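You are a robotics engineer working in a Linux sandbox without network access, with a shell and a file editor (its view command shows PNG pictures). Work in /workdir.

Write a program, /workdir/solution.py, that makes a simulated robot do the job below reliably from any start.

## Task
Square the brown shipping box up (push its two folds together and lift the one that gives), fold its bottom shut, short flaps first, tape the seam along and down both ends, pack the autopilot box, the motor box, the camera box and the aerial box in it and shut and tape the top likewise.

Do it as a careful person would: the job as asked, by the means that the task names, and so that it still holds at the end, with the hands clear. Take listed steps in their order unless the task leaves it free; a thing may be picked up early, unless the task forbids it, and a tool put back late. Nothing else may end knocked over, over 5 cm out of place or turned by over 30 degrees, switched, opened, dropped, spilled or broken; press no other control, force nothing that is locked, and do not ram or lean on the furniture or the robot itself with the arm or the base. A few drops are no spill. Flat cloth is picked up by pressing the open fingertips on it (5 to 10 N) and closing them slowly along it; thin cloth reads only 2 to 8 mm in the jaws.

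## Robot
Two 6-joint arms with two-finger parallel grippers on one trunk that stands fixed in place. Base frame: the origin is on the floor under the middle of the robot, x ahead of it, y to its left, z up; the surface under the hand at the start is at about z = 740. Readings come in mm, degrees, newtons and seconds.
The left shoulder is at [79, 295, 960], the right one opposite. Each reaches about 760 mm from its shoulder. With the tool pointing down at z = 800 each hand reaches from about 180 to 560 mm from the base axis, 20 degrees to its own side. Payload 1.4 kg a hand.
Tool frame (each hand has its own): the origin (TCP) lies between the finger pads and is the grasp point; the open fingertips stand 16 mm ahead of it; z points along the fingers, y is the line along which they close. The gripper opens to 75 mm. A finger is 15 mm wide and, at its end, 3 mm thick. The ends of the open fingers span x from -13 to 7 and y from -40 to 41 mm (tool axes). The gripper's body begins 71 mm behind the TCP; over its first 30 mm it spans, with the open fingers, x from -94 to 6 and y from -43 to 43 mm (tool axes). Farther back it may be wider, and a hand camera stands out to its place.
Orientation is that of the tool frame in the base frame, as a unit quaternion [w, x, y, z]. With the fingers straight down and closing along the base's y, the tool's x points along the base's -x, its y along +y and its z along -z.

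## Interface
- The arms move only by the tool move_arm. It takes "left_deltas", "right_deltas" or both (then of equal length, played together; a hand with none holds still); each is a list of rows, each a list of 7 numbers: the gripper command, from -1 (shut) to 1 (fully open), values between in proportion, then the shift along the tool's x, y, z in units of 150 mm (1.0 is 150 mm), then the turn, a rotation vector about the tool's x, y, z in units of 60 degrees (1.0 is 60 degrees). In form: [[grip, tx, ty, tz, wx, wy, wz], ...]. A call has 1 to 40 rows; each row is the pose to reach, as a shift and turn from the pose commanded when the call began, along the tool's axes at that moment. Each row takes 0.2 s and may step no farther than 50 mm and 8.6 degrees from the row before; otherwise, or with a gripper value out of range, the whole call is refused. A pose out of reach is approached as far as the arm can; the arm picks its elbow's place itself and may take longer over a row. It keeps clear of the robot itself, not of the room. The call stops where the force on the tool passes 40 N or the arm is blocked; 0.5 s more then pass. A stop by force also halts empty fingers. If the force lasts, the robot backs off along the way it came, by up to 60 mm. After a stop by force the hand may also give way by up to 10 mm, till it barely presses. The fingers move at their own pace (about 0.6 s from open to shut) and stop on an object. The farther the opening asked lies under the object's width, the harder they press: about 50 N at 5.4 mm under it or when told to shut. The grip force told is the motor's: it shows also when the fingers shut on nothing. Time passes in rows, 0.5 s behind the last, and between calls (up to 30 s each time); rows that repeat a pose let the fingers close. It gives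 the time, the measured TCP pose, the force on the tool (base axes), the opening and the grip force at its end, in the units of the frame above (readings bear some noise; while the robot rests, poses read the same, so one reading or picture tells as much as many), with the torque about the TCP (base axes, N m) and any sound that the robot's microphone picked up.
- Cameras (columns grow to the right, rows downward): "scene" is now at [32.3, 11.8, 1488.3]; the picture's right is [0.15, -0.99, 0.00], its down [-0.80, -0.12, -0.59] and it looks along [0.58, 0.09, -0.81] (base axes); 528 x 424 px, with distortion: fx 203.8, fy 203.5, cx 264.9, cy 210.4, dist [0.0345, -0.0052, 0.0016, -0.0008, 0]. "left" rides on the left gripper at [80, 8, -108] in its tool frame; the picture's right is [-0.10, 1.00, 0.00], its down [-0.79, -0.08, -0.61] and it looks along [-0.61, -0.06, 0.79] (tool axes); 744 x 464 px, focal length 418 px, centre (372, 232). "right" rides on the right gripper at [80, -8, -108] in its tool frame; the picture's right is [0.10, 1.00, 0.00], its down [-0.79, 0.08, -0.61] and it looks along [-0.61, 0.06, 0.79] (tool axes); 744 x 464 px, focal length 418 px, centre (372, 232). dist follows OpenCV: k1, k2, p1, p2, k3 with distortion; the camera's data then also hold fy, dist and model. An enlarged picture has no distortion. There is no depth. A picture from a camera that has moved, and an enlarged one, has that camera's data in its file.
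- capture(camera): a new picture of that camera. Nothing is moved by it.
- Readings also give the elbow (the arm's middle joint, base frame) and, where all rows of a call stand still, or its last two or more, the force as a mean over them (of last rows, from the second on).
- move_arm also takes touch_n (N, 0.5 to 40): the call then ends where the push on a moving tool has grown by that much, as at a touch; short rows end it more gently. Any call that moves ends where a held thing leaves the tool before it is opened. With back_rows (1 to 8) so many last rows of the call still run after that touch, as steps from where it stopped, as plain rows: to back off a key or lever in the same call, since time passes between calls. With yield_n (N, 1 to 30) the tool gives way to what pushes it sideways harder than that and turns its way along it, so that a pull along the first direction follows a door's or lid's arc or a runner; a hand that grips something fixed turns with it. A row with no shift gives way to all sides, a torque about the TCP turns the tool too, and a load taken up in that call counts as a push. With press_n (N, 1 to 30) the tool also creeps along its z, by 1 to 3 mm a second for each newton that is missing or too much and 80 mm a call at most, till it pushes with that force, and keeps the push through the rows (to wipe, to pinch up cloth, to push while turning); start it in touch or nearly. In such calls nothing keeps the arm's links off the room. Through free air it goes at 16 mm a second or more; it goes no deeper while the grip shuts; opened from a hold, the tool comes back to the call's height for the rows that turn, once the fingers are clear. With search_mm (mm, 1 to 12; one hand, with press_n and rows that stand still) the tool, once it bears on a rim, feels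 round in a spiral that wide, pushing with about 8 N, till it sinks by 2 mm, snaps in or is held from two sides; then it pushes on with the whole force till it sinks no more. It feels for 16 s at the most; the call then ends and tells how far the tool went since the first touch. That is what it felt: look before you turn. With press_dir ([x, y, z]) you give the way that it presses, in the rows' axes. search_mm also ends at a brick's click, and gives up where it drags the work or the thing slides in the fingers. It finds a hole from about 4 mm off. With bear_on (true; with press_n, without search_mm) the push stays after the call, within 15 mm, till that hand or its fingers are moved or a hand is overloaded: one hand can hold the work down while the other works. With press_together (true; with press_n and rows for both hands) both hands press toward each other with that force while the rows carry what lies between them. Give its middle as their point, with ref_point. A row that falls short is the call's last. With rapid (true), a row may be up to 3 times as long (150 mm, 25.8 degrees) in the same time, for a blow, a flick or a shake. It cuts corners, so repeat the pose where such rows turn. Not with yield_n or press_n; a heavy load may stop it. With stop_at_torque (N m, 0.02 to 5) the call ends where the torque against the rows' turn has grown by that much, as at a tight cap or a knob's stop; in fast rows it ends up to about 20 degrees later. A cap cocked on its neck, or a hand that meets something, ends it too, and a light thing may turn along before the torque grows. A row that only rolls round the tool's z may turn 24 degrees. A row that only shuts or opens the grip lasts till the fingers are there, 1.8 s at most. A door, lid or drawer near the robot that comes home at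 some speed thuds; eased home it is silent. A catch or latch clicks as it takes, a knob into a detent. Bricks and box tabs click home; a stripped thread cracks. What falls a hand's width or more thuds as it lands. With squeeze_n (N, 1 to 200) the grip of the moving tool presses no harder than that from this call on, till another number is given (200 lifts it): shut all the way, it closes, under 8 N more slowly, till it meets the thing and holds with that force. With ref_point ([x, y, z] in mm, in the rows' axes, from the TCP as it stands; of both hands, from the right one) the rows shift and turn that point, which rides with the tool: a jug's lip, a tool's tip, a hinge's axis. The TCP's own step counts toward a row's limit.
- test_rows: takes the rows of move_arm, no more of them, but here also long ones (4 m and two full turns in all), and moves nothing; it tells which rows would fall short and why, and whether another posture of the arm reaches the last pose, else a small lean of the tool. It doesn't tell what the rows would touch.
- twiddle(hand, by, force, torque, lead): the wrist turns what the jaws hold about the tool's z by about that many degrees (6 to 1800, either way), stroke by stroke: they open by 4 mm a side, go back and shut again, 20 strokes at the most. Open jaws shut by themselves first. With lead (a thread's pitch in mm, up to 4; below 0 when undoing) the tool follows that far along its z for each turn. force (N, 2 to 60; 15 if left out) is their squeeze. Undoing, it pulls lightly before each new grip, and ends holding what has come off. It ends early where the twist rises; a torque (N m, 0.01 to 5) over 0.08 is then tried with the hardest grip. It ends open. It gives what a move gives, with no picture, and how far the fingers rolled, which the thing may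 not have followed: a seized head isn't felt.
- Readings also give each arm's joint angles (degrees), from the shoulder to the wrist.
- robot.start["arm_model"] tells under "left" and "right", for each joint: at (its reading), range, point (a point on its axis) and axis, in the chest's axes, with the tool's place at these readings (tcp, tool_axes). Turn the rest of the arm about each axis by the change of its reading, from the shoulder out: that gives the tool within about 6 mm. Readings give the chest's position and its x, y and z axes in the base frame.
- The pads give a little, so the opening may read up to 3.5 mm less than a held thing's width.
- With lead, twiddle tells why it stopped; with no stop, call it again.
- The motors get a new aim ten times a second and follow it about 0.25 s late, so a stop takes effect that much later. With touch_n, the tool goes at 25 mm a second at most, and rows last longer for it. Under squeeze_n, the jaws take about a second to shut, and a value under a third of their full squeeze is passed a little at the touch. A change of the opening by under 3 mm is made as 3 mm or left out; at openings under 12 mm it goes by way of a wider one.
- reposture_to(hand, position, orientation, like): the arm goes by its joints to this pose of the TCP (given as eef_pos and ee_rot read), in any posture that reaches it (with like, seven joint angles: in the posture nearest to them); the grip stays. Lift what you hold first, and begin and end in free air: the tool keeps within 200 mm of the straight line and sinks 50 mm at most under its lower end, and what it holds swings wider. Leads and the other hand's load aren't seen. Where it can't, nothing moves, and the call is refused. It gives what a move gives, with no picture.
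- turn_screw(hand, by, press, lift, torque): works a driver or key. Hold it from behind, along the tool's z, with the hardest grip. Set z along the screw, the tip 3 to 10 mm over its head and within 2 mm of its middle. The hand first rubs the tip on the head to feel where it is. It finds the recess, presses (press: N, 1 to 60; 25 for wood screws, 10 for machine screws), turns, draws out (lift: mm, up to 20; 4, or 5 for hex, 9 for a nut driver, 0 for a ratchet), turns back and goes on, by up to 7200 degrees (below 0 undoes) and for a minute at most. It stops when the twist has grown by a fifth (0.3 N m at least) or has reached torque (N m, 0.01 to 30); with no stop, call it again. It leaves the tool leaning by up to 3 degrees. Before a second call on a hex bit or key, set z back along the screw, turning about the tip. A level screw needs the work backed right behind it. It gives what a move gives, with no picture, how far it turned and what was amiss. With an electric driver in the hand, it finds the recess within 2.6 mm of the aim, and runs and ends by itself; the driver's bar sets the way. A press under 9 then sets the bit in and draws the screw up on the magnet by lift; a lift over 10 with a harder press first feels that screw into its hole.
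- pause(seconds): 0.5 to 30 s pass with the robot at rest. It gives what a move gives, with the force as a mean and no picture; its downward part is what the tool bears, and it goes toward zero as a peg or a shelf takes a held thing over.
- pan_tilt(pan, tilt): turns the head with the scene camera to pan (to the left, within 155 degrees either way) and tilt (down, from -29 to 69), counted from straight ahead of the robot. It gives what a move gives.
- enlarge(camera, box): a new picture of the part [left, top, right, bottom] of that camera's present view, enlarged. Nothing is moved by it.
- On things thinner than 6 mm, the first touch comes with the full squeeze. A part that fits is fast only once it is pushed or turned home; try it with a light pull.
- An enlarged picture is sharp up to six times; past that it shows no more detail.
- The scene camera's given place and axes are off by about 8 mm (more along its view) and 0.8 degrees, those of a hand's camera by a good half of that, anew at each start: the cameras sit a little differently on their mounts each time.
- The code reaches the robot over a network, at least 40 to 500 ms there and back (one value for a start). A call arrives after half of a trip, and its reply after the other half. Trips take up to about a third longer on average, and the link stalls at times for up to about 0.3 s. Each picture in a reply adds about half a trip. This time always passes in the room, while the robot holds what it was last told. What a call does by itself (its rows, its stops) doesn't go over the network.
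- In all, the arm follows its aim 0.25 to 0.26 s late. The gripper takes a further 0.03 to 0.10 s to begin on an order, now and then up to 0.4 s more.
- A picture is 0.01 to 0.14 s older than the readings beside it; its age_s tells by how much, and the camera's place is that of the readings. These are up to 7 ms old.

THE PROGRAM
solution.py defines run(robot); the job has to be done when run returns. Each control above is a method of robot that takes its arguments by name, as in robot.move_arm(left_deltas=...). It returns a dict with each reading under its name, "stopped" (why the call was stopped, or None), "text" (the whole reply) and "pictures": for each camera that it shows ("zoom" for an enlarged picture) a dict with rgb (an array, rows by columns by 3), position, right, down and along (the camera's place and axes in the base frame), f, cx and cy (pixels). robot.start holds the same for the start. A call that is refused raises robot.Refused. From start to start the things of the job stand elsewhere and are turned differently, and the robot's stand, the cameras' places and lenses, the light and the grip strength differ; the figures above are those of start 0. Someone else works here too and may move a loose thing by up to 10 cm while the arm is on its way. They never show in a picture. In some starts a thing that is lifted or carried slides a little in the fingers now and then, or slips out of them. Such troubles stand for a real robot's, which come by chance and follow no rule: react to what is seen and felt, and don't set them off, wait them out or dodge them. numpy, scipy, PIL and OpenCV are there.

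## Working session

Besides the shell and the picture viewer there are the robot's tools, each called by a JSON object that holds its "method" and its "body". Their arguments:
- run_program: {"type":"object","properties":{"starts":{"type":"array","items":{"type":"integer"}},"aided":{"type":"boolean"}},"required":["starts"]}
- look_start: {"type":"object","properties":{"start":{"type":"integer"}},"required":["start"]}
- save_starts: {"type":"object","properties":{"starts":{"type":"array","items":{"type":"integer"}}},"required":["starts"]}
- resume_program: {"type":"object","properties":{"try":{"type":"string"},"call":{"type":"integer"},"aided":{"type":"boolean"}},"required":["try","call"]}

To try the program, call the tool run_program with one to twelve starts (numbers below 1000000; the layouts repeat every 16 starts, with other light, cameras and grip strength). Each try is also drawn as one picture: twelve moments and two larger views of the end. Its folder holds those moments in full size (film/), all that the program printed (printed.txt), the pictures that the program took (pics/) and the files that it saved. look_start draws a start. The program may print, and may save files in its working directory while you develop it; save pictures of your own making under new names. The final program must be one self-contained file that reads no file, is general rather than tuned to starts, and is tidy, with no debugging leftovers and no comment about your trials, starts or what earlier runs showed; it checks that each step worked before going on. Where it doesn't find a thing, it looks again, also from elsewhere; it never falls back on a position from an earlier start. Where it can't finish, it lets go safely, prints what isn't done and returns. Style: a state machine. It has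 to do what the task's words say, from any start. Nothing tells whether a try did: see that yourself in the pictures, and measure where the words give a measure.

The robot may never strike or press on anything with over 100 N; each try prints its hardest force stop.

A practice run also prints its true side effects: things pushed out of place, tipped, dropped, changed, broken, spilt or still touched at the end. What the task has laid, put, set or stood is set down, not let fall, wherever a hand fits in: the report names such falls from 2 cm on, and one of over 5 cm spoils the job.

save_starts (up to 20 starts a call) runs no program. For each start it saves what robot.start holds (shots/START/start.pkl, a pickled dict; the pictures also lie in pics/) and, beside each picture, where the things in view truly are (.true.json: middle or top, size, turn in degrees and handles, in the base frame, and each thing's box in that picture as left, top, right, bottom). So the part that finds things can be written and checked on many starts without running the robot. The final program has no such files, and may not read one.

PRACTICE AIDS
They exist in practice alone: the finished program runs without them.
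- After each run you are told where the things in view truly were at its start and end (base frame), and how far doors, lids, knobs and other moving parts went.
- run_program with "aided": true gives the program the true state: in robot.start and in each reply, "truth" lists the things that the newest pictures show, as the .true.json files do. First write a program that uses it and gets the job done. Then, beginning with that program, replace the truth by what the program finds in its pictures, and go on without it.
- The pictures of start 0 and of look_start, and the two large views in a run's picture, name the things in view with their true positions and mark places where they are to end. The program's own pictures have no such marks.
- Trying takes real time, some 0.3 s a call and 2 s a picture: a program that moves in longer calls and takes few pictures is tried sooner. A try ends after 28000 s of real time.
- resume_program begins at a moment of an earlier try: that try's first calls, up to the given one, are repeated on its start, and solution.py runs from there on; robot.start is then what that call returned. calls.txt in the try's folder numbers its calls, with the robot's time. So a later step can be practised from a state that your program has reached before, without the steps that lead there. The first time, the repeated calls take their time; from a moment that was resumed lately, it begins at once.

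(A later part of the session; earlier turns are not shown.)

```bash
cd /workdir; cat src/d_job.py
```

```text
    # ------------------------------------------------------------ turning the box over

    def stand(self):
        """Pinches both near short flaps of the lying box and turns it a quarter over, so that they point up."""
        rig, foot, skew = self.rig, WALL / 2 + self.box.form[1], 58 * cos(self.box.form[0])
        lying = self.box.place.moved(0, max(0.0, 445 - self.box.place.x))
        standing = Place(418, -25, -90)

        def pinch(angle, pitch, grip=SHUT, lift=0.0):
            place = lying.moved(skew, 0).toward(standing, angle / 90)
            turn = rz(place.yaw + 90) @ ry(angle)
            middle = place.at(0, 0, foot * sin(angle) + 77 * cos(angle) + lift)
            return {h: Aim(middle + turn @ (-108, 111 * h.side, -13), turn @ lean(0, 90 - pitch), grip) for h in self.hands}

        def entering(v, inward, heading, pitch, up=0.0):
            return {h: point_aim(lying.at(skew - h.side * (111 - inward), v, 57 + up),
                                 lean(lying.yaw + 90 - heading * h.side, 90 - pitch), gap(50), at=TIP - (0, 25 * h.side, 0))
                    for h in self.hands}

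        self.approach(self.box, entering(-139, -45, 45, 38, 25))
        rig.do(entering(-139, -10, 45, 35))
        rig.settle(*self.hands)
        rig.do(Leg(entering(-139, 17, 45, 35), step=20), Leg(entering(-120, 22, 32, 30), step=15),
               Leg(entering(-110, 24, 20, 27), step=15), Leg(pinch(0, 27, gap(50)), step=12))
        rig.settle(*self.hands, tries=1)
        rig.do(Leg(pinch(0, 27), rows=4))
        if not all(1.0 < h.width < 9 for h in self.hands):
            raise Trouble('a short flap was missed')
        rig.do(*(pinch(angle, 27, lift=3) for angle in (15, 30, 45)))
        for h in self.hands:
            rig.do(Leg({h: pinch(45, 27, gap(14), 3)[h]}, rows=3), {h: pinch(45, -12, gap(14), 3)[h]})
            rig.settle(h, tries=1)
            rig.do(Leg({h: Aim(grip=SHUT)}, rows=3))
        rig.do(*(pinch(angle, -12, lift=9) for angle in (60, 75, 90)))
        rig.settle(*self.hands, tries=1)
        rig.do(Leg(pinch(90, -12, lift=-1), step=5), Leg(pinch(90, -12, gap(30), -1), rows=3),
               {h: aim.back(50) for h, aim in pinch(90, -12, gap(30)).items()})
        return 'check_stand'

    def check_stand(self):
        """Tells whether the box stands or still lies."""
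        self.recognise((carton, (RIM[self.end], 0.0, 0.0, 0.0)), (tube, self.box.form))
        if self.box.shape is tube:
            return 'check_square' if self.end == 'bottom' else 'stand'
        return 'short_flaps' if self.end == 'bottom' else 'pack'

    def turn(self):
        """Turns the shut box between two fingertips till both hands reach its end walls."""
        start = self.find_box()
        if abs(start.yaw + 90) < 37:
            return 'turn_over'
        goal = Place(start.x, start.y, max(start.yaw - 45, -63))

        def tips(share, off, up=0.0):
            place = start.toward(goal, share)
            return {self.left: point_aim(place.at(45, 81 + off, 152 + up), lean(place.yaw, 55, -14)),
                    self.right: point_aim(place.at(-80, -81 - off, 152 + up), lean(place.yaw + 90, 40))}

        self.approach(self.box, tips(0, 24, 50))
        self.rig.do(tips(0, 20), *(Leg(tips(share, 0), step=12) for share in (0, 0.3, 0.6, 1)), tips(1, 0),
                    tips(1, 20), tips(1, 24, 50))
        self.box.place = goal
        return 'turn'

    def turn_over(self):
        """Lifts the shut box by two fingertips, lets it swing round them, and rolls it on till it stands open end up."""
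        rig, start = self.rig, self.box.place.moved(0, -58)
        edge = Place(378, self.packing.y, -90)

        def pins(place, z, force, wide=0.0):
            aims = {}
            for h in self.hands:
                inward = place.R[:, 0] * h.side
                R = place.R @ rx(20 + h.side * np.clip(-90 - place.yaw, -35, 35) / 1.9) @ ry(-33 * h.side) @ rz(90) @ DOWN
                aims[h] = point_aim(place.at(0, 0, z) - inward * (113 + wide), R, SHUT, (inward + UP * 0.05) * force)
            return aims

        def rolling(angle):
            return Leg(pins(edge.moved(0, 157 * cos(angle)), 157 * sin(angle), 8), step=12)

        hanging, end = edge.moved(0, -23), self.packing.moved(0, 58)
        self.approach(self.box, pins(start, 150, 0, 28))
        rig.do(pins(start, 89, 0, 18))
        rig.settle(*self.hands)
        rig.do(Leg(pins(start, 88, 0), step=10), Leg(pins(start, 88, 8), rows=3))
        if abs(np.linalg.norm(self.left.point() - self.right.point()) - 226) > 28:
            raise Trouble('the fingertips do not hold the box')
        rig.do(*(Leg(pins(start.toward(hanging, share), z, 8), step=10) for share, z in ((0.1, 130), (0.3, 160), (0.5, 178), (1, 178))))
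        rig.do(*(rolling(angle) for angle in (98, 85, 72, 59, 46, 33)), Leg(pins(end, 89, 8), step=15), pins(end, 89, 8))
        rig.do(Leg(pins(end, 89, 0), rows=2), Leg(pins(end, 95, 0, 35), step=15))
        self.box.place = self.packing
        return 'check_over'

    def check_over(self):
        """The box has been turned over if it stands and its taped end no longer shows."""
        self.box.form = (RIM['bottom'], 90.0, 90.0, 90.0)
        self.recognise((carton, self.box.form), (tube, (90.0, CARD)))
        if self.box.shape is carton and self.tape_seen() > 0.5:
            return 'turn'
        self.end = 'top'
        if self.box.shape is tube:
            return 'stand'
        self.box.form = (RIM['top'], 0.0, 0.0, 0.0)
        return 'pack'

    def on_flap(self, place, side, angle, spot, tilt, grip, press=0.0):
        """The left jaws across a long flap that is turned in by an angle, at a spot along it and off its hinge."""
        turn = place.R @ rx(side * angle)
        point = place.at(0, 75 * side, self.box.form[0] - 0.5) + turn @ (spot[0], 0, spot[1])
        return Aim(point, turn @ lean(0, tilt), grip, -UP * press)

    def slide(self, goal):
        """Slides and turns the standing box by its right long flap."""
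        h, rig, start = self.left, self.rig, self.box.place

        def pinch(share, grip, up=0.0):
            return {h: self.on_flap(start.toward(goal, share), -1, self.box.form[2], (-30, 56 + up), 40, grip)}

        self.approach(self.box, pinch(0, gap(50), 55))
        rig.do(Leg(pinch(0, gap(50)), step=20))
        rig.settle(h, tries=2)
        rig.do(Leg(pinch(0, SHUT), rows=4), *(Leg(pinch(share, SHUT, 2), step=15) for share in (0.3, 0.6, 1)), pinch(1, SHUT))
        rig.settle(h, tries=2)
        rig.do(Leg(pinch(1, gap(46)), rows=3), pinch(1, gap(46), 55))
        self.box.place = goal

    def swivel(self):
        """Brings the box to where both hands can work along its seam."""
        if self.box.form[2] > 80:
            return 'hold'
        if self.find_box().near(self.taping[self.end], 16, 6):
            return 'long_flaps'
        self.slide(self.taping[self.end])
        return 'swivel'

    # ------------------------------------------------------------ folding the flaps

    def short_flaps(self):
        """Pushes both short flaps in at once, far enough that they stay down."""
        rig, place, rim = self.rig, self.find_box(), self.box.form[0]
        most = 152 if self.end == 'bottom' else 145

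        def push(angle, share=1.0, off=3.0, radius=58.0):
            aims = {}
            for h in self.hands:
                inward = place.R[:, 0] * h.side
                along, across = inward * sin(angle) + UP * cos(angle), inward * cos(angle) - UP * sin(angle)
                tip = place.at(0, -5, rim - 4) - inward * 108 + along * radius - across * off
                R = lean(bearing(inward), np.interp(angle, [0, 90, 135, 160], [50, 33, 20, 14]), 15 * h.side)
                aims[h] = point_aim(tip, R, SHUT, across * share * crease(angle) / radius)
            return aims

        self.approach(self.box, push(0, 0, 50, 62))
        rig.do(push(0, 0, 18))
        rig.settle(*self.hands)
        rig.do(*(Leg(push(a), step=12) for a in (0, 22, 45, 68, 90, 112, 133, most)))
        rig.wait(4)
        depths = [TABLE + rim - h.point()[2] for h in self.hands]
        log('   depths', depths); snap()
        rig.do(push(120, 0.5), push(90, 0), push(50, 0), push(15, 0, 20, 85))
        self.box.form = (rim, 90.0, 0.0, 0.0)
        if min(depths) < 30:
            raise Trouble('a short flap was not creased')
        return 'ready_gun' if self.end == 'bottom' else 'swivel'

    def long_flaps(self):
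        """Pinches each long flap at its near end and creases it, bearing down so that the box does not tip."""
        h, rig = self.left, self.rig

        def pinch(angle, grip, back=0.0, press=0.0):
            aim = self.on_flap(self.box.place, side, angle, (-104, 51), tilt, grip, press)
            return {h: aim.back(back) if back else aim}

        for index, side, tilts in ((2, -1, range(72, 55, -2)), (3, 1, range(80, 59, -2))):
            rest = self.box.form[index]
            for tilt in tilts:
                if h.leeway(*(pinch(angle, SHUT, back)[h] for angle, back in ((rest, 38), (42, 38), (74, 0)))) > 2:
                    break
            self.approach(self.box, pinch(rest, gap(48), 38))
            rig.do(Leg(pinch(rest, gap(48)), step=20))
            rig.settle(h, tries=2)
            rig.do(Leg(pinch(rest, SHUT), rows=4))
            if not 1.0 < h.width < 9:
                raise Trouble('a long flap was missed')
            rig.do(*(pinch(angle, SHUT, press=8) for angle in np.linspace(rest, 74, 4)))
            rig.wait(4)
            snap()
            creased = h.width > 1.0 and h.error()[2] < 28
            rig.do(pinch(42, SHUT, press=6), Leg(pinch(42, SHUT), rows=2), Leg(pinch(42, gap(19)), rows=3), pinch(42, gap(19), 38))
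            self.box.form = self.box.form[:index] + (42.0 if creased else 20.0,) + self.box.form[index + 1:]
            if not creased:
                raise Trouble('a long flap was not creased')
        return 'hold'

    def hold(self):
        """Presses both long flaps shut under the spread fingers of the left hand."""
        h, rig, place, rim = self.left, self.rig, self.find_box(), self.box.form[0]
        if self.box.form[2] > 80 and self.tape_seen() < 0.25:
            self.box.form = (rim, 90.0, 50.0, 50.0)
            place = self.find_box()

        def press(z, opening, force):
            return {h: point_aim(place.at(-56, 0, rim + 1.5 + z), lean(place.yaw, 40), gap(opening), -UP * force)}

        self.approach(self.box, press(90, 75, 0))
        rig.do(press(55, 75, 0))
        rig.settle(h)
        rig.do(Leg(press(38, 75, 5), step=10), Leg(press(24, 58, 12), step=7), Leg(press(3, 46, 18), step=7),
               Leg(press(3, 46, 18), rows=3))
        if abs(h.error()[2]) > 14:
            raise Trouble('the long flaps do not shut')
        self.box.form = (rim, 90.0, 90.0, 90.0)
        self.glance(self.box)
        return 'tape'

    # ------------------------------------------------------------ the tape gun

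    def gun_grasp(self, taping):
        """The jaws on the handle, in the gun's axes: turned for taping, or as it can be taken where it first lies."""
        if taping:
            return lean(0, 12) @ rz(180)
        home = self.gun_home
        reaches = [tilt for tilt in (25, 31) if self.right.leeway(Aim(home.at(*HANDLE + UP * 75), lean(home.yaw, tilt))) > 8]
        return lean(0, min(reaches + [37]))

    def gun_aim(self, place, grip):
        return Aim(place.at(*HANDLE + UP * GUN_MIDDLE), place.R @ self.gun_jaws, grip)

    def take_gun(self, taping):
        h, rig, axes = self.right, self.rig, self.gun_grasp(taping)
        self.park(h)
        self.gun_jaws = axes
        down = self.gun_aim(self.locate(self.gun), gap(60))
        self.approach(self.gun, {h: down.back(60)})
        rig.settle(h)
        rig.do(Leg({h: down}, step=18))
        rig.settle(h, tries=2)
        if h.error()[2] < 9:
            rig.do(Leg({h: Aim(grip=SHUT)}, rows=4))
        if not 16 < h.width < 28:
            rig.do(Leg({h: Aim(grip=gap(60))}, rows=3), {h: down.back(60)})
            raise Trouble('the tape gun was missed')
        parts = vec([*ROLL, 50], [*ROLLER, 20], [105, -30, 0, 30], [-140, -17, 0, 20], [-95, -17, 0, 20])
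        h.bear(5.5, vec(55, 17, 0) @ axes, np.c_[(parts[:, :3] - HANDLE) @ axes, parts[:, 3]])
        self.held = self.gun
        rig.do(Leg({h: down.shifted(UP * 40, SHUT)}, rows=3))

    def leave_gun(self, place):
        h, rig = self.right, self.rig
        down = self.gun_aim(place, SHUT)
        self.travel({h: down.shifted(UP * 40)})
        rig.settle(h, tries=1)
        rig.do(Leg({h: down}, step=8))
        h.bear()
        self.gun.place, self.held = place, None
        rig.do(Leg({h: down}, rows=2), Leg({h: Aim(grip=gap(60))}, rows=3), {h: down.back(70, gap(60))})
        self.stand_aside(h)

    def gun_rest(self):
        """Where the gun waits, turned so that it can be taken for taping."""
        return Place(460, -480, 55).moved(*-HANDLE[:2])

    def ready_gun(self):
        self.park(self.right)
        if self.locate(self.gun).near(self.gun_rest(), 40, 14):
            return 'swivel'
        self.take_gun(False)
        self.leave_gun(self.gun_rest())
        return 'ready_gun'

    def stow_gun(self):
        self.park(self.right)
        if self.locate(self.gun).near(self.gun_home, 25, 12):
            return 'finish'
        self.take_gun(False)
        self.leave_gun(self.gun_home)
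        return 'stow_gun'

    # ------------------------------------------------------------ taping

    def roller_aim(self, spot, pitch, push=(0, 0, 0)):
        """The gun's roller at a spot, counted from the middle of the box's top, the gun pitched down by an angle."""
        place = self.box.place
        point = place.at(*spot + vec(0, self.drift, self.box.form[0] + 1.5))
        return {self.right: point_aim(point, place.R @ ry(pitch) @ rx(90) @ HUNG, SHUT, place.R @ push, self.roller)}

    def eased(self, h):
        return Leg({h: h.aim.shifted(0)}, rows=2)

    def lateness(self, stretch):
        """How much later than thought the roller meets the box. That tells how the gun sits in the hand."""
        h, inward = self.right, self.box.place.R @ stretch.inward
        late = h.error() @ inward
        self.roller = self.roller - h.R.T @ inward * late
        return late

    def progress(self, stretch):
        spot = self.box.place.local(self.right.point(self.roller)) - UP * (self.box.form[0] + 1.5)
        return (spot - stretch.start) @ stretch.ahead

    def press_roller(self, stretch, along, *before):
        """Presses the roller on a spot of a stretch, and tells whether the tape was heard to take."""
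        if not self.rig.go(*before, Leg(self.roller_aim(*stretch.spot(along), ROLLING * stretch.inward), rows=1)):
            raise Trouble('the tape gun is held up')
        self.rolled = along
        return 'rip' in self.rig.heard

    def set_roller(self, stretch, along, *before):
        self.ripped_at = along - 5
        return self.press_roller(stretch, along, *before, Leg(self.roller_aim(*stretch.spot(along)), step=8))

    def land(self, stretch):
        """Sets the roller on the start of a stretch, again if the box was not where it was thought."""
        self.stretch, self.rips = stretch, 0
        for _ in range(2):
            self.rig.do(self.eased(self.right), self.roller_aim(*stretch.spot(0, 22)))
            self.rig.settle(self.right, tries=2)
            self.rips |= self.set_roller(stretch, 0)
            if abs(self.lateness(stretch)) < 6:
                return

    def seek(self, stretch, along):
        """Sets the roller down to either side of its line till the tape takes."""
        h, first = self.right, self.drift
        for further, drift in ((0, 9), (0, -9), (3, 18), (3, -18), (7, 0), (3, 28), (3, -28), (11, 9), (11, -9)):
            lifted = h.aim.shifted(-14 * self.box.place.R @ stretch.inward)
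            self.drift = first + drift
            if self.set_roller(stretch, along + further, self.eased(h), {h: lifted},
                               Leg(self.roller_aim(*stretch.spot(along + further, 14)), rows=2)):
                self.rips += 1
                return
            if h.error() @ self.box.place.R @ stretch.inward > 12:
                break
        self.drift = first
        raise Trouble('the tape does not take')

    def roll(self, stretch, rips):
        """Rolls on along a stretch till so many rips of the unwinding tape have been heard on it, or it ends."""
        while self.rips < rips and self.progress(stretch) < stretch.length:
            if not self.rips:
                self.seek(stretch, 0)
            elif self.progress(stretch) > self.ripped_at + RIP + 6:
                self.seek(stretch, self.ripped_at + RIP + 3)
            elif self.rolled > self.progress(stretch) + 38:
                raise Trouble('the roller is stuck')
            else:
                if self.press_roller(stretch, self.rolled + 5):
                    self.rips, self.ripped_at = self.rips + 1, self.progress(stretch)
                if self.right.error() @ self.box.place.R @ stretch.inward > 12:
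                    return
                self.lateness(stretch)

    def tape(self):
        """Takes the gun, feels with it for the top of the box, and tapes up the far wall."""
        self.take_gun(True)
        self.roller, self.drift = (ROLLER - HANDLE) @ HUNG, 0.0
        self.travel(self.roller_aim(*BRINK.spot(0, 45)))
        self.land(BRINK)
        self.rig.do(self.eased(self.right), self.roller_aim(*BRINK.spot(0, 26)), self.roller_aim((152, 0, 30), 85))
        self.rig.snaps = 0
        self.land(FAR_WALL)
        self.roll(FAR_WALL, 3)
        self.rig.do(self.eased(self.right), self.roller_aim((140, 0, 0), 85), self.roller_aim((134, 0, 34), 85))
        return 'tape_seam'

    def tape_seam(self):
        """Tapes along the seam; the left hand lets go once the tape holds the flaps."""
        left, place = self.left, self.box.place
        self.land(SEAM)
        self.roll(SEAM, 5)
        self.rig.do(self.eased(left), {left: left.aim.shifted(place.R @ (-45, 25, 25))},
                    {left: left.aim.shifted(place.R @ (-125, 135, 75), SHUT)})
        self.stand_aside(left)
        self.roll(SEAM, 12)
        return 'tape_end'

    def tape_end(self):
        """Pins the box, tapes down the near wall, and tips the gun till its blade cuts the tape."""
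        left, right, rig, place, top = self.left, self.right, self.rig, self.box.place, self.box.form[0] + 1.5

        def pin(z, push=(0, 0, 0)):
            return {left: point_aim(place.at(15, 30, top + z), lean(place.yaw - 42, 34), SHUT, place.R @ push)}

        rig.do(self.eased(right), {right: right.aim.shifted(place.R @ (-10, 0, 16))}, self.roller_aim((-145, 0, 26), 26))
        self.travel(pin(45))
        rig.do(Leg(pin(0), step=15), pin(0, (0, 0, -15)), pin(0, (-3, 0, -15)))
        self.land(NEAR_WALL)
        self.roll(NEAR_WALL, 3)
        whole, spot = self.rips == 3 and not rig.snaps, NEAR_WALL.spot(self.progress(NEAR_WALL) + 3)[0]
        for pitch in (45, 52, 58, 64, 70):
            if not rig.snaps:
                rig.do(self.roller_aim(spot, pitch, (5, 0, 0)))
        rig.do(Leg({right: right.aim.shifted(0), **pin(0, (0, 0, -15))}, rows=2), self.roller_aim(spot + (-27, 0, 10), 50),
               self.roller_aim((-152, 0, 45), 45), Leg(pin(0), rows=3), pin(45))
        self.stretch = None
        self.stand_aside(left)
        self.leave_gun(self.gun_rest())
        self.find_box()
        if not whole or self.tape_seen() < 0.95:
            raise Trouble('the tape is not whole')
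        return 'turn' if self.end == 'bottom' else 'stow_gun'

    def tape_seen(self):
        """The share of the seam that shows the tape's colour."""
        view = self.look_for(self.box, self.box.solids()[0], 40)
        spots = np.stack(np.meshgrid(np.arange(-100.0, 101, 4), np.arange(-10.0, 11, 4), self.box.form[0] + CARD), -1)[:, :, 0]
        shares = view.sample(view.any('orange'), self.box.place.all(spots)).mean(axis=0)
        log('   taped', ''.join(str(int(s * 9)) for s in shares))
        return np.mean(shares > 0.4)

    # ------------------------------------------------------------ packing

    def pack(self):
        """Puts the next small box in."""
        if not self.loose:
            return 'short_flaps'
        h, rig, item = self.left, self.rig, self.loose[0]
        self.park(h)
        place = self.locate(self.box)
        if not place.near(self.packing, 24, 7):
            self.slide(self.packing)
            return 'pack'
        grasp = self.packing_grasp(item, self.locate(item), self.blocks(item))
        if not grasp:
            if not (self.shift(item, [self.box.block()]) or self.fetch(item)):
                raise Trouble('the %s box cannot be reached' % item.name)
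            return 'pack'
        self.pick(item, grasp)
        u, v, tilt, side, along = PACKING[item.name]

        def over(share, up):
            turn = place.R @ rx(side * share)
            middle = place.at(u - 8 * np.sign(u) * (1 - share), v * share, 2 * CARD + up + item.form[1] / 2 * abs(sin(side * share)))
            turn = rz(-twist) @ turn
            return Aim(middle - shift + turn @ (along, 0, grasp.point[2]), turn @ lean(0, max(tilt, (up - 140) / 3)), SHUT)

        shift, twist = np.zeros(3), 0.0
        self.approach(self.box, {h: over(0.3, 195)})
        rig.settle(h)
        shift, twist = self.sight_held(item, grasp)
        way = [over(0.3, 188), over(0.3, 110), over(0.6, 55), over(1, 15), over(1, -2)]
        down = rig.go(*(Leg({h: aim}, step=step) for aim, step in zip(way, (20, 20, 15, 10, 6))))
        snap('in', ['left'])
        if not grasp.holds(h) or not down or h.error()[2] > 18:
            self.relax()
            rig.go(*(Leg({h: aim}, step=15) for aim in way[::-1] if aim.p[2] > h.aim.p[2] or aim is way[0]))
            raise Trouble('the %s box does not get to the floor' % item.name)
        h.bear()
        self.held, wide = None, gap(grasp.width + 9)
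        self.loose.remove(item)
        rig.do(Leg({h: Aim(grip=wide)}, rows=3), Leg({h: over(0.8, 40).shifted(0, wide)}, step=12),
               Leg({h: over(0.4, 100).shifted(0, gap(20))}, step=20), {h: over(0.3, 190).shifted(0, gap(20))}, squeeze_n=FIRM)
        snap('out', ['left'])
        log('   items', {k[:3]: (np.round(place.local(vec(*t['centre']))), round(wrap(t['yaw'] - place.yaw, 180))) for k, t in DEV['truth'].items() if k.endswith(' box') and abs(t['centre'][1]) < 150})
        return 'pack'

    def finish(self):
        """Takes the hands clear, and makes sure that the tape still holds."""
        self.park()
        self.locate(self.box)
        return None if self.tape_seen() > 0.9 else 'ready_gun'
```

```bash
cd /workdir; cat src/e_main.py; cat dev/z_dev.py; cat dev/x2.py; cat dev/build.sh dev/x.sh; cat dev/dry.py
```

```text
    # ------------------------------------------------------------ running

    def relax(self):
        """Has both hands stop pushing, and stay where they are."""
        for h in self.hands:
            h.aim, h.bias = Aim(h.p, h.R, h.aim.grip), np.zeros(6)
        self.rig.go(Leg({h: h.aim for h in self.hands}, rows=3))

    def draw_back(self, h, *ways):
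        """Shifts a hand by the first of these ways that it can go."""
        for way in ways:
            if h.leeway(h.aim.shifted(way / 2), h.aim.shifted(way)) > min(h.leeway(h.aim), 0.0):
                self.rig.go(Leg({h: h.aim.shifted(way)}, step=20))
                return

    def let_go(self):
        """Frees both hands gently, draws them back, and puts down what they hold."""
        self.relax()
        holder = self.held and (self.right if self.held is self.gun else self.left)
        if holder and holder.width < 12:
            holder.bear()
            holder = self.held = None
        for h in self.hands:
            if h is holder:
                out = -30 * self.box.place.R @ self.stretch.inward if self.stretch else UP * 30
                self.draw_back(h, out, UP * 20)
            elif h.point()[2] < TABLE + 290 and h.point()[0] > 190:
                if h.width > 1.0 and h.aim.grip == SHUT:
                    self.rig.go(Leg({h: Aim(grip=gap(h.width + 22))}, rows=3), squeeze_n=FIRM)
                back = -50 * h.aim.R[:, 2]
                self.draw_back(h, back + UP * 15, back, UP * 50, back / 2)
        self.stretch = None
        if self.held is self.gun:
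            self.stand_aside(self.left)
            self.leave_gun(self.gun.place)
        elif self.held:
            self.put(self.held, self.grasp, self.held.place)

    def run(self, state='calibrate'):
        visits, troubles, free = Counter(), 0, True
        while state and troubles < MOST_TROUBLES and visits[state, self.end] < MOST_VISITS:
            visits[state, self.end] += 1
            try:
                if not free:
                    self.let_go()
                    free = True
                state = getattr(self, state)()
            except (Trouble, self.rig.robot.Refused) as trouble:
                print('%s: %s' % (state, trouble))
                state = AFTER_TROUBLE.get(state, state) if free else state
                free, troubles = False, troubles + 1
        if state:
            self.give_up(state)

    def give_up(self, state):
        steps = [step for step, (end, states) in enumerate(STEPS.values()) if state in states and end in (None, self.end)]
        print('not done: ' + ', '.join(list(STEPS)[min(steps, default=0):]))
        try:
            self.let_go()
            self.park()
        except (Trouble, self.rig.robot.Refused) as trouble:
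            print('the hands are not clear: %s' % trouble)


MOST_TROUBLES, MOST_VISITS = 20, 16
AFTER_TROUBLE = {'square': 'check_square', 'overbend': 'check_square', 'stand': 'check_stand', 'long_flaps': 'swivel',
                 'hold': 'swivel', 'tape': 'hold', 'tape_seam': 'hold', 'tape_end': 'hold', 'turn_over': 'check_over'}
SHUTTING, TAPING = ('short_flaps', 'ready_gun', 'swivel', 'long_flaps'), ('hold', 'tape', 'tape_seam', 'tape_end')
STEPS = {'square the box up': (None, ()), 'shut its bottom': ('bottom', ('stand', 'check_stand') + SHUTTING),
         'tape its bottom': ('bottom', TAPING), 'pack the small boxes': (None, ('turn', 'turn_over', 'check_over', 'pack')),
         'shut its top': ('top', SHUTTING), 'tape its top': ('top', TAPING),
         'put the tape gun back': (None, ('stow_gun', 'finish'))}


def run(robot):
    Job(robot).run()


# ================================================================ development only
import base64, pickle, re, sys, traceback, zlib
np.set_printoptions(precision=1, suppress=True, linewidth=200)
_LOG, _ST = open('log.txt', 'w'), open('state.txt', 'w')
DEV = dict(n=0, t=0.0, truth={}, reply=None)


def log(*a):
    s = ' '.join(str(x) for x in a)
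    print(re.sub(r'-0\b(?!\.\d)', '0', re.sub(r' +', ' ', s.replace('. ', ' ').replace('.]', ']'))).replace('[ ', '['), file=_LOG, flush=True)


class Counted:
    def __init__(self, robot):
        self._r, self.start, self.Refused = robot, robot.start, robot.Refused

    def __getattr__(self, name):
        def call(**k):
            out = getattr(self._r, name)(**k)
            DEV['n'] += 1; DEV['t'] = out.get('clock', DEV['t']); DEV['reply'] = out
            odd = [l for l in out.get('text', '').splitlines() if re.search('short|reach|clear of|limit|slid|gave way|backed', l) and not out.get('stopped')]
            if odd: log('   TEXT #%d' % DEV['n'], ' | '.join(odd)[:260])
            if 'truth' in out:
                DEV['truth'] = {t['name'].replace('brown shipping box', 'B').replace(' flap', '').replace(' bottom', '_b').replace(' top', '_t'): t for t in out['truth']}
            return out
        return call


def freeze(o):
    if isinstance(o, np.ndarray): return ('nd', o.tolist(), str(o.dtype))
    if isinstance(o, np.generic): return o.item()
    if isinstance(o, (Place, Aim, Thing, Grasp)): return ('obj', type(o).__name__, freeze(vars(o)))
    if isinstance(o, Stretch): return ('fn', next(k for k, v in globals().items() if v is o))
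    if callable(o): return ('fn', o.__name__)
    if isinstance(o, dict): return {k: freeze(v) for k, v in o.items()}
    if isinstance(o, list): return [freeze(v) for v in o]
    if isinstance(o, tuple): return ('tu', [freeze(v) for v in o])
    return o


def thaw(o):
    if isinstance(o, dict): return {k: thaw(v) for k, v in o.items()}
    if isinstance(o, list): return [thaw(v) for v in o]
    if isinstance(o, tuple):
        if o[0] == 'nd': return np.array(o[1], o[2])
        if o[0] == 'fn': return globals()[o[1]]
        if o[0] == 'tu': return tuple(thaw(v) for v in o[1])
        x = object.__new__(globals()[o[1]]); vars(x).update(thaw(o[2])); return x
    return o


def dump(job, state):
    d = dict(job={k: v for k, v in vars(job).items() if k not in ('rig', 'left', 'right', 'hands', 'eye', 'held', 'visits') and not callable(v)},
             held=job.held and job.held.name, hands=[vars(h) for h in job.hands], eye={k: getattr(job.eye, k) for k in ('shift', 'twist', 'tints')})
    print(DEV['n'], state, base64.b64encode(zlib.compress(pickle.dumps(freeze(d), 2))).decode(), file=_ST, flush=True)


def angles():
    return ' '.join('%s=%.0f' % (n[2:].replace(' wall', 'W'), t['now']) for n, t in sorted(DEV['truth'].items()) if abs(t.get('now', 0)) > 2.5 and n not in ('B back wall', 'B right wall'))


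def true_place(thing):
    T = DEV['truth']
    if thing.name == 'shipping box':
        if thing.shape is carton:
            t = T.get('B inside'); b = T.get('B')
            if t: return Place(*t['top'][:2], t['yaw'])
            return None
        t = T.get('B')
    else:
        t = T.get(next((k for k in T if 'tape gun' in k), '') if thing.name == 'tape gun' else thing.name + ' box')
    return t and Place(*t['centre'][:2], t['yaw'])


def instrument(job):
    rig = job.rig
    go, glance, find, cal, tipf = rig.go, job.glance, View.find, job.eye.calibrate, View.fingertip

    def go2(*legs, **k):
        ok = go(*legs, **k)
        fr = [f for f in traceback.extract_stack()[:-1] if f.name not in ('do', 'travel', 'go2', 'approach')][-1]
        used = [h for h in job.hands if any(h in getattr(l, 'aims', l) for l in legs)]
        r = DEV['reply']
        if fr.name == 'press_roller':
            st = sys._getframe(1).f_locals['stretch']; e = job.right.error() @ job.box.place.R
            log('     roll #%d' % DEV['n'], 's%.0f' % job.progress(st), 'e', np.round(e), 'd%.0f' % job.drift, 'F', np.round(np.array(r['right_contact_force']) @ job.box.place.R), rig.heard.replace('heard: ', '!'), sys._getframe(3).f_code.co_name if sys._getframe(2).f_code.co_name != 'roll' else '') if rig.heard or sys._getframe(2).f_code.co_name != 'roll' or abs(e @ st.inward) > 3 else 0
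        elif fr.name not in ('settle', 'park', 'stand_aside') or not ok or rig.heard: log('    .%s:%d #%d t%.0f' % (fr.name, fr.lineno, DEV['n'], DEV['t']), *('%s%s e%s r%.0f F%s w%.0f' % (h.name[0].upper(), np.round(h.point(h.aim.at)), np.round(h.error()), np.degrees(Rot.from_matrix(h.R.T @ h.aim.R).magnitude()), np.round(r[h.name + '_contact_force']), h.width) for h in used),
            rig.heard.replace('heard: ', '!'), '' if ok else 'STOP ' + str(rig.stopped)[:200])
        return ok

    def snap(tag='', cams=()):
        job.eye.look(np.concatenate(job.box.solids()), 90)
        r = DEV['reply']
        log('   snap #%d' % DEV['n'], tag, angles(), {k: DEV['truth']['B'].get(k) for k in ('centre', 'yaw', 'tilt')} if 'B' in DEV['truth'] else '', *('q%s T%s' % (np.round(h.q), r[h.name + '_torque']) for h in job.hands if h.name + '_torque' in r))
        for c in cams: rig.robot.capture(camera=c)
    globals()['snap'] = snap

    def find2(self, thing, seeds, loose=()):
        out = find(self, thing, seeds, loose)
        DEV['fit'] = out; DEV['agree'] = DEV.get('agree', []) + [round(float(out[0]), 2)]
        return out

    def glance2(thing, *a, **k):
        DEV['agree'] = []
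        ok = glance(thing, *a, **k)
        p, t = thing.place, true_place(thing)
        err = 'err(%.0f %.0f %.0f)' % (p.x - t.x, p.y - t.y, wrap(p.yaw - t.yaw, min(thing.period, 180))) if t else ''
        log('  see #%d' % DEV['n'], thing.name.split()[0], 'ok' if ok else 'NO', DEV['agree'], '(%.0f %.0f %.0f)' % (p.x, p.y, p.yaw), np.round(thing.form) if thing is job.box else '', err, angles() if thing is job.box else '')
        return ok

    def confirm2(thing, hand=job.left):
        DEV['agree'] = []; was = thing.place
        try: return confirm(thing)
        finally:
            p, t = DEV['fit'][1], true_place(thing)
            log('  hand #%d' % DEV['n'], thing.name.split()[0], DEV['agree'], 'vs scene (%.0f %.0f %.0f)' % (p.x - was.x, p.y - was.y, wrap(p.yaw - was.yaw, 180)), t and 'err(%.0f %.0f %.0f)' % (p.x - t.x, p.y - t.y, wrap(p.yaw - t.yaw, 180)), 'dz', np.round(DEV['fit'][2][3:]))
    confirm, job.sight = job.sight, confirm2

    def cal2(s):
        cal(s)
        e = job.eye
        tips = [h.posed(q).point() for v, h, q, px in s]
        res = [(v.pixels(v.origin + (t - v.origin - e.shift) @ e.twist) - px) / v.scale(t) for (v, h, q, px), t in zip(s, tips)]
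        pickle.dump([(dict(origin=v.origin, axes=v.axes, f=v.f, centre=v.centre), h.side, q, px) for v, h, q, px in s], open('cal.pkl', 'wb'))
        log('  cal', len(s), 'shift', e.shift, 'twist', np.degrees(Rot.from_matrix(e.twist).as_rotvec()), 'zero', *(h.zero for h in job.hands), 'off', *(h.offset for h in job.hands), 'res', np.round(np.ravel(res)))

    def tip2(self, hand):
        px = tipf(self, hand)
        log('    tip #%d' % DEV['n'], hand.name, px, None if px is None else (px - self.pixels(hand.point())) / self.scale(hand.point()))
        return px

    rig.go, job.glance, View.find, job.eye.calibrate, View.fingertip = go2, glance2, find2, cal2, tip2

    def staged(name, fn):
        def state():
            if name in STOP_AT and DEV.setdefault('seen', {}).get(name, 0) >= STOP_AT[name]:
                dump(job, name); log('== stop before', name, '#%d t%.0f' % (DEV['n'], DEV['t'])); return None
            DEV.setdefault('seen', {})[name] = DEV.get('seen', {}).get(name, 0) + 1
            dump(job, name); log('== %s #%d t%.0f' % (name, DEV['n'], DEV['t']))
            try:
                return fn()
            except Exception as e:
                log('!! %s' % type(e).__name__, str(e)[:250], [(f.name, f.lineno) for f in traceback.extract_tb(e.__traceback__)][1:])
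                if DEV.setdefault('tr', []).append(1) or len(DEV['tr']) > STOP_AT.get('!', 99): return None
                raise
        return state
    for name in STATES:
        if hasattr(job, name): setattr(job, name, staged(name, getattr(job, name)))


STATES = 'calibrate survey clear drag square check_square overbend stand check_stand short_flaps ready_gun swivel long_flaps hold tape tape_seam tape_end turn turn_over check_over pack stow_gun finish let_go'.split()


def run(robot):
    job = Job(Counted(robot)); state = 'calibrate'
    if robot.start.get('clock', 0) > 1:
        R = [(r, thaw(pickle.loads(zlib.decompress(base64.b64decode(r[2]))))) for r in RESUME]
        r, d = min(R, key=lambda r: sum(np.linalg.norm(v['reading'][0] - h.reading[0]) for h, v in zip(job.hands, r[1]['hands'])))
        DEV['n'], state = int(r[0]), r[1]
        vars(job).update(d['job']); vars(job.eye).update(d['eye'])
        job.held = next((t for t in job.loose + [job.gun, job.box] if t.name == d['held']), None)
        for h, v in zip(job.hands, d['hands']): vars(h).update(v); h.bulk = np.reshape(h.bulk, (-1, 4))
        job.eye.turn(*HEAD)
        if not isinstance(job.taping, dict): job.taping = {'bottom': job.taping, 'top': Place(450, -115, -36)}
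        for k, v in vars(Job(robot)).items(): vars(job).setdefault(k, v)
    instrument(job)
    job.run(state)
    log('== end #%d t%.0f' % (DEV['n'], DEV['t']))

def run(robot):
    job = Job(Counted(robot)); rig = job.rig; L, R = job.hands; robot = rig.robot
    instrument(job); job.calibrate(); job.survey()
    C = np.array([t.place.p for t in job.loose]); spot = vec(400, 265, TABLE)
    if np.min(np.linalg.norm(C - spot, axis=1)) < 120: return
    go = lambda *a: Rig.go(rig, *a)
    k = int(job.loose[0].place.x) % 2
    for tilt, roll, step in (((42, -90, 1), (20, 0, 2), (52, -90, 3)), ((42, 0, 1), (42, -90, 4), (30, -90, 2)))[k]:
      try:
        tool = lean(-8, tilt) @ rz(roll)
        pin = lambda z, f=0: {L: point_aim(spot + UP * z, tool, SHUT, -UP * f)}
        job.travel(pin(60)); rig.resync(L); rig.do(pin(14)); rig.settle(L); rig.do(Leg(pin(-6, 1), step=3)); level = L.point()[2] - TABLE
        for f in range(4, 26, step):
            sent = L.command(L.joints(pin(level)[L].p, tool), pin(level, f)[L].wrench())
            ok = go(pin(level, f))
            if not ok: log('STOP', f, rig.stopped[:70], 'd%.0f' % np.linalg.norm(sent[0] - before), inverse(1, *sent)[0] - qb); break
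            before, qb = L.reading[0], L.q
            if f > 8: log(tilt, roll, f, 'd%.0f' % np.linalg.norm(L.sent[0] - L.reading[0]), inverse(1, *L.sent)[0] - L.q, np.round(DEV['reply']['left_contact_force']))
        go(Leg(pin(level + 5), rows=4), pin(60))
      except Trouble as e: log(e)
#!/bin/bash
# build.sh final | build.sh "{'stand':0}" [TRY:CALL[:STATE] ...]
cd /workdir
cat src/*.py > solution.py
if [ "$1" != final ]; then
  echo "STOP_AT = ${1:-{\}}" >> solution.py; shift
  echo "RESUME = []" >> solution.py
  for a in "$@"; do IFS=: read t c s <<< "$a"; l=($(grep "^$c " runs/$t/state.txt | tail -1)); [ -z "${l[2]}" ] && echo NO STATE $a
    echo "RESUME += [('${l[0]}', '${s:-${l[1]}}', '${l[2]}')]" >> solution.py; done
  cat dev/z_dev.py >> solution.py
fi
python3 -m py_compile solution.py
#!/bin/bash
cd /workdir; dev/build.sh "{}"; cat $1 >> solution.py; python3 -m py_compile solution.py
"""dry run of solution.py (dev build) with stub perception: dry.py LAYOUT [STATE]"""
import sys, pickle, os, json, glob, time, numpy as np
sys.path.insert(0,'/workdir'); n=int(sys.argv[1]); os.makedirs(f'/tmp/dry{n}',exist_ok=True); os.chdir(f'/tmp/dry{n}')
import solution as S
from scipy.spatial.transform import Rotation as Rot
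EDGE=[(315,525),(215,325),(185,340),(250,485),(235,485),(220,490),(175,350),(325,490),(265,525),(265,325),(225,485),(250,390),(175,525),(310,485),(280,380),(300,485)][n]
T={}
for f in glob.glob(f'/workdir/shots/{n}/pics/*.true.json'): T.update({t['name']:t for t in json.load(open(f))['things']})
if os.path.exists('/workdir/dev/extra.json'): X=json.load(open('/workdir/dev/extra.json')).get(str(n),{})
else: X={}
class Fake:
    class Refused(Exception): pass
    def __init__(s):
        s.start=pickle.load(open(f'/workdir/shots/{n}/start.pkl','rb')); s.r=dict(s.start); s.r.update(stopped=None,text='',clock=0); s.r.pop('truth',0); s.cmd={h:(np.array(s.r[h+'_eef_pos']),Rot.from_quat(np.roll(s.r[h+'_ee_rot'],-1)).as_matrix()) for h in ('left','right')}
    def move_arm(s,**k):
        for h in job.hands:
            if h.name+'_deltas' in k:
                rows=k[h.name+'_deltas']; assert len(rows)<=40
                p,R=h.aim.p,h.aim.R
                s.r[h.name+'_eef_pos']=list(p); s.r[h.name+'_ee_rot']=list(np.roll(Rot.from_matrix(R).as_quat(),1)); s.r[h.name+'_joint angles']=list(np.insert(h.joints(p,R),2,0))
                s.r[h.name+'_grip_width']=max(37.5*(1+rows[-1][0]),s.thick())
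        s.r['clock']+=.2*len(rows)+.7; s.r['text']='heard: rip' if HEAR[0] else ''
        return dict(s.r)
    def thick(s):
        f=sys._getframe()
        while f:
            if f.f_code.co_name in ('pick',) : return f.f_locals['grasp'].width
            if f.f_code.co_name in ('take_gun',) : return 22
            if f.f_code.co_name in ('stand','slide','long_flaps') : return 2.5
            f=f.f_back
        return job.held.form[1] if job.held and job.held.form else 22 if job.held else 0
    def pause(s,seconds): s.r['clock']+=seconds; return dict(s.r)
    def __getattr__(s,n): return lambda **k: dict(s.r)
HEAR=[True]
job=S.Job(S.Counted(Fake()))
def true(th):
    k={'shipping box':'brown shipping box','tape gun':'red tape gun'}.get(th.name,th.name+' box')
    if k in X: return S.Place(*X[k])
    if k in T: return S.Place(*T[k]['centre'][:2],T[k]['yaw'])
    return S.Place(*{'brown shipping box':(420,-313 if n==1 else -130,0),'red tape gun':(500,-600 if n in (2,11,14) else -470,0)}[k])
class V:
    light=np.zeros((5,5))
    def sample(s,im,grid): return (grid[...,0]>EDGE[0])&(grid[...,1]<EDGE[1])&(grid[...,1]>EDGE[1]-1200)&~((grid[...,0]>(565 if n==6 else 700))&(grid[...,1]<-20))
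    def any(s,*a): pass
    def hide(s,*a): pass
    def blobs(s,*a): return []
    def find(s,th,*a):
        if th.shape is S.carton: th.place=S.Place(455,-25,-90)
        return (th.shape is S.carton,)
    def cover(s,*a): return np.zeros((5,5),np.uint8)
    def fingertip(s,h): return np.zeros(2)
def glance(th,loose=()):
    th.place=th.place or true(th)
    return True
job.sight=lambda th: (S.DEV.update(fit=(1,th.place,(0,0,0,0))), (th.place,0))[1]; job.sight_held=lambda *a: (np.zeros(3),0.)
def recognise(*o):
    job.stand_aside(); st=sys._getframe(1).f_code.co_name
    if st=='check_square': return
    pl=job.box.place; job.box=S.Thing('shipping box','brown',*o[0]); job.box.place=S.Place(455,-25,-90) if st=='check_stand' else pl
job.recognise=recognise
job.glance=glance; job.search=lambda th,*a: glance(th); job.tell_ends=lambda: None
job.eye.look=lambda *a: V(); job.eye.turn=lambda *a: None
S.instrument(job); S.snap=lambda *a: None; job.eye.calibrate=lambda s: None
job.tape_seen=lambda: 0. if sys._getframe(1).f_code.co_name=='check_over' else 1.
DEF={}
_cmd=S.Hand.command
def cmd2(h,q,w):
    p,R=_cmd(h,q,w); f=sys._getframe()
    while f.f_code.co_name not in S.STATES: f=f.f_back
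    d=np.linalg.norm(p-S.forward(h.side,q)[0]); dq=S.inverse(h.side,p,R)[0]-q
    k=(f.f_code.co_name,job.end,h.name); DEF[k]=max(DEF.get(k,(0,)),(round(d),round(float(np.linalg.norm(w[:3]))),np.round(dq).astype(int).tolist())); return p,R
S.Hand.command=cmd2
t=time.time(); job.run(); 
if len(sys.argv)>2: print(*[(k,v) for k,v in DEF.items() if v[0]>75],sep='\n')
L=open('log.txt').read().splitlines()
print(n,'cpu %.0f'%(time.time()-t),'t %.0f'%S.DEV['t'],'calls',S.DEV['n'],' '.join(l.split()[1] if l.split()[1]!='stop' else '|' for l in L if l.startswith('=='))[17:].replace('short_flaps','sh').replace('long_flaps','lo').replace('check_square','cs'),*[l for l in L if l.startswith('!!')][:1])
```

```bash
cd /workdir; ls runs | tail -12; cat runs/069_start1/printed.txt | tail -40
```

```text
067_start5
067_start6
067_start7
067_start9
068_start1
068_start14
068_start2
069_start1
069_start11
069_start14
069_start2
069_start6
Traceback (most recent call last):
  File "solution.py", line 1971, in run
    instrument(job); job.calibrate(); job.survey()
                     ~~~~~~~~~~~~~^^
  File "solution.py", line 1940, in state
    return fn()
  File "solution.py", line 948, in calibrate
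    self.rig.travel({h: point_aim(vec(x, y * h.side - 40, z), lean(heading * h.side, tilt) @ rz(roll * h.side))
    ~~~~~~~~~~~~~~~^^^^^^^^^^^^^^^^^^^^^^^^^^^^^^^^^^^^^^^^^^^^^^^^^^^^^^^^^^^^^^^^^^^^^^^^^^^^^^^^^^^^^^^^^^^^
  File "solution.py", line 399, in travel
    self.do(*legs or [aims])
    ~~~~~~~^^^^^^^^^^^^^^^^^
  File "solution.py", line 382, in do
    raise Trouble('a move was stopped: %s' % self.stopped)
<run_path>.Trouble: a move was stopped: it would meet the robot
```

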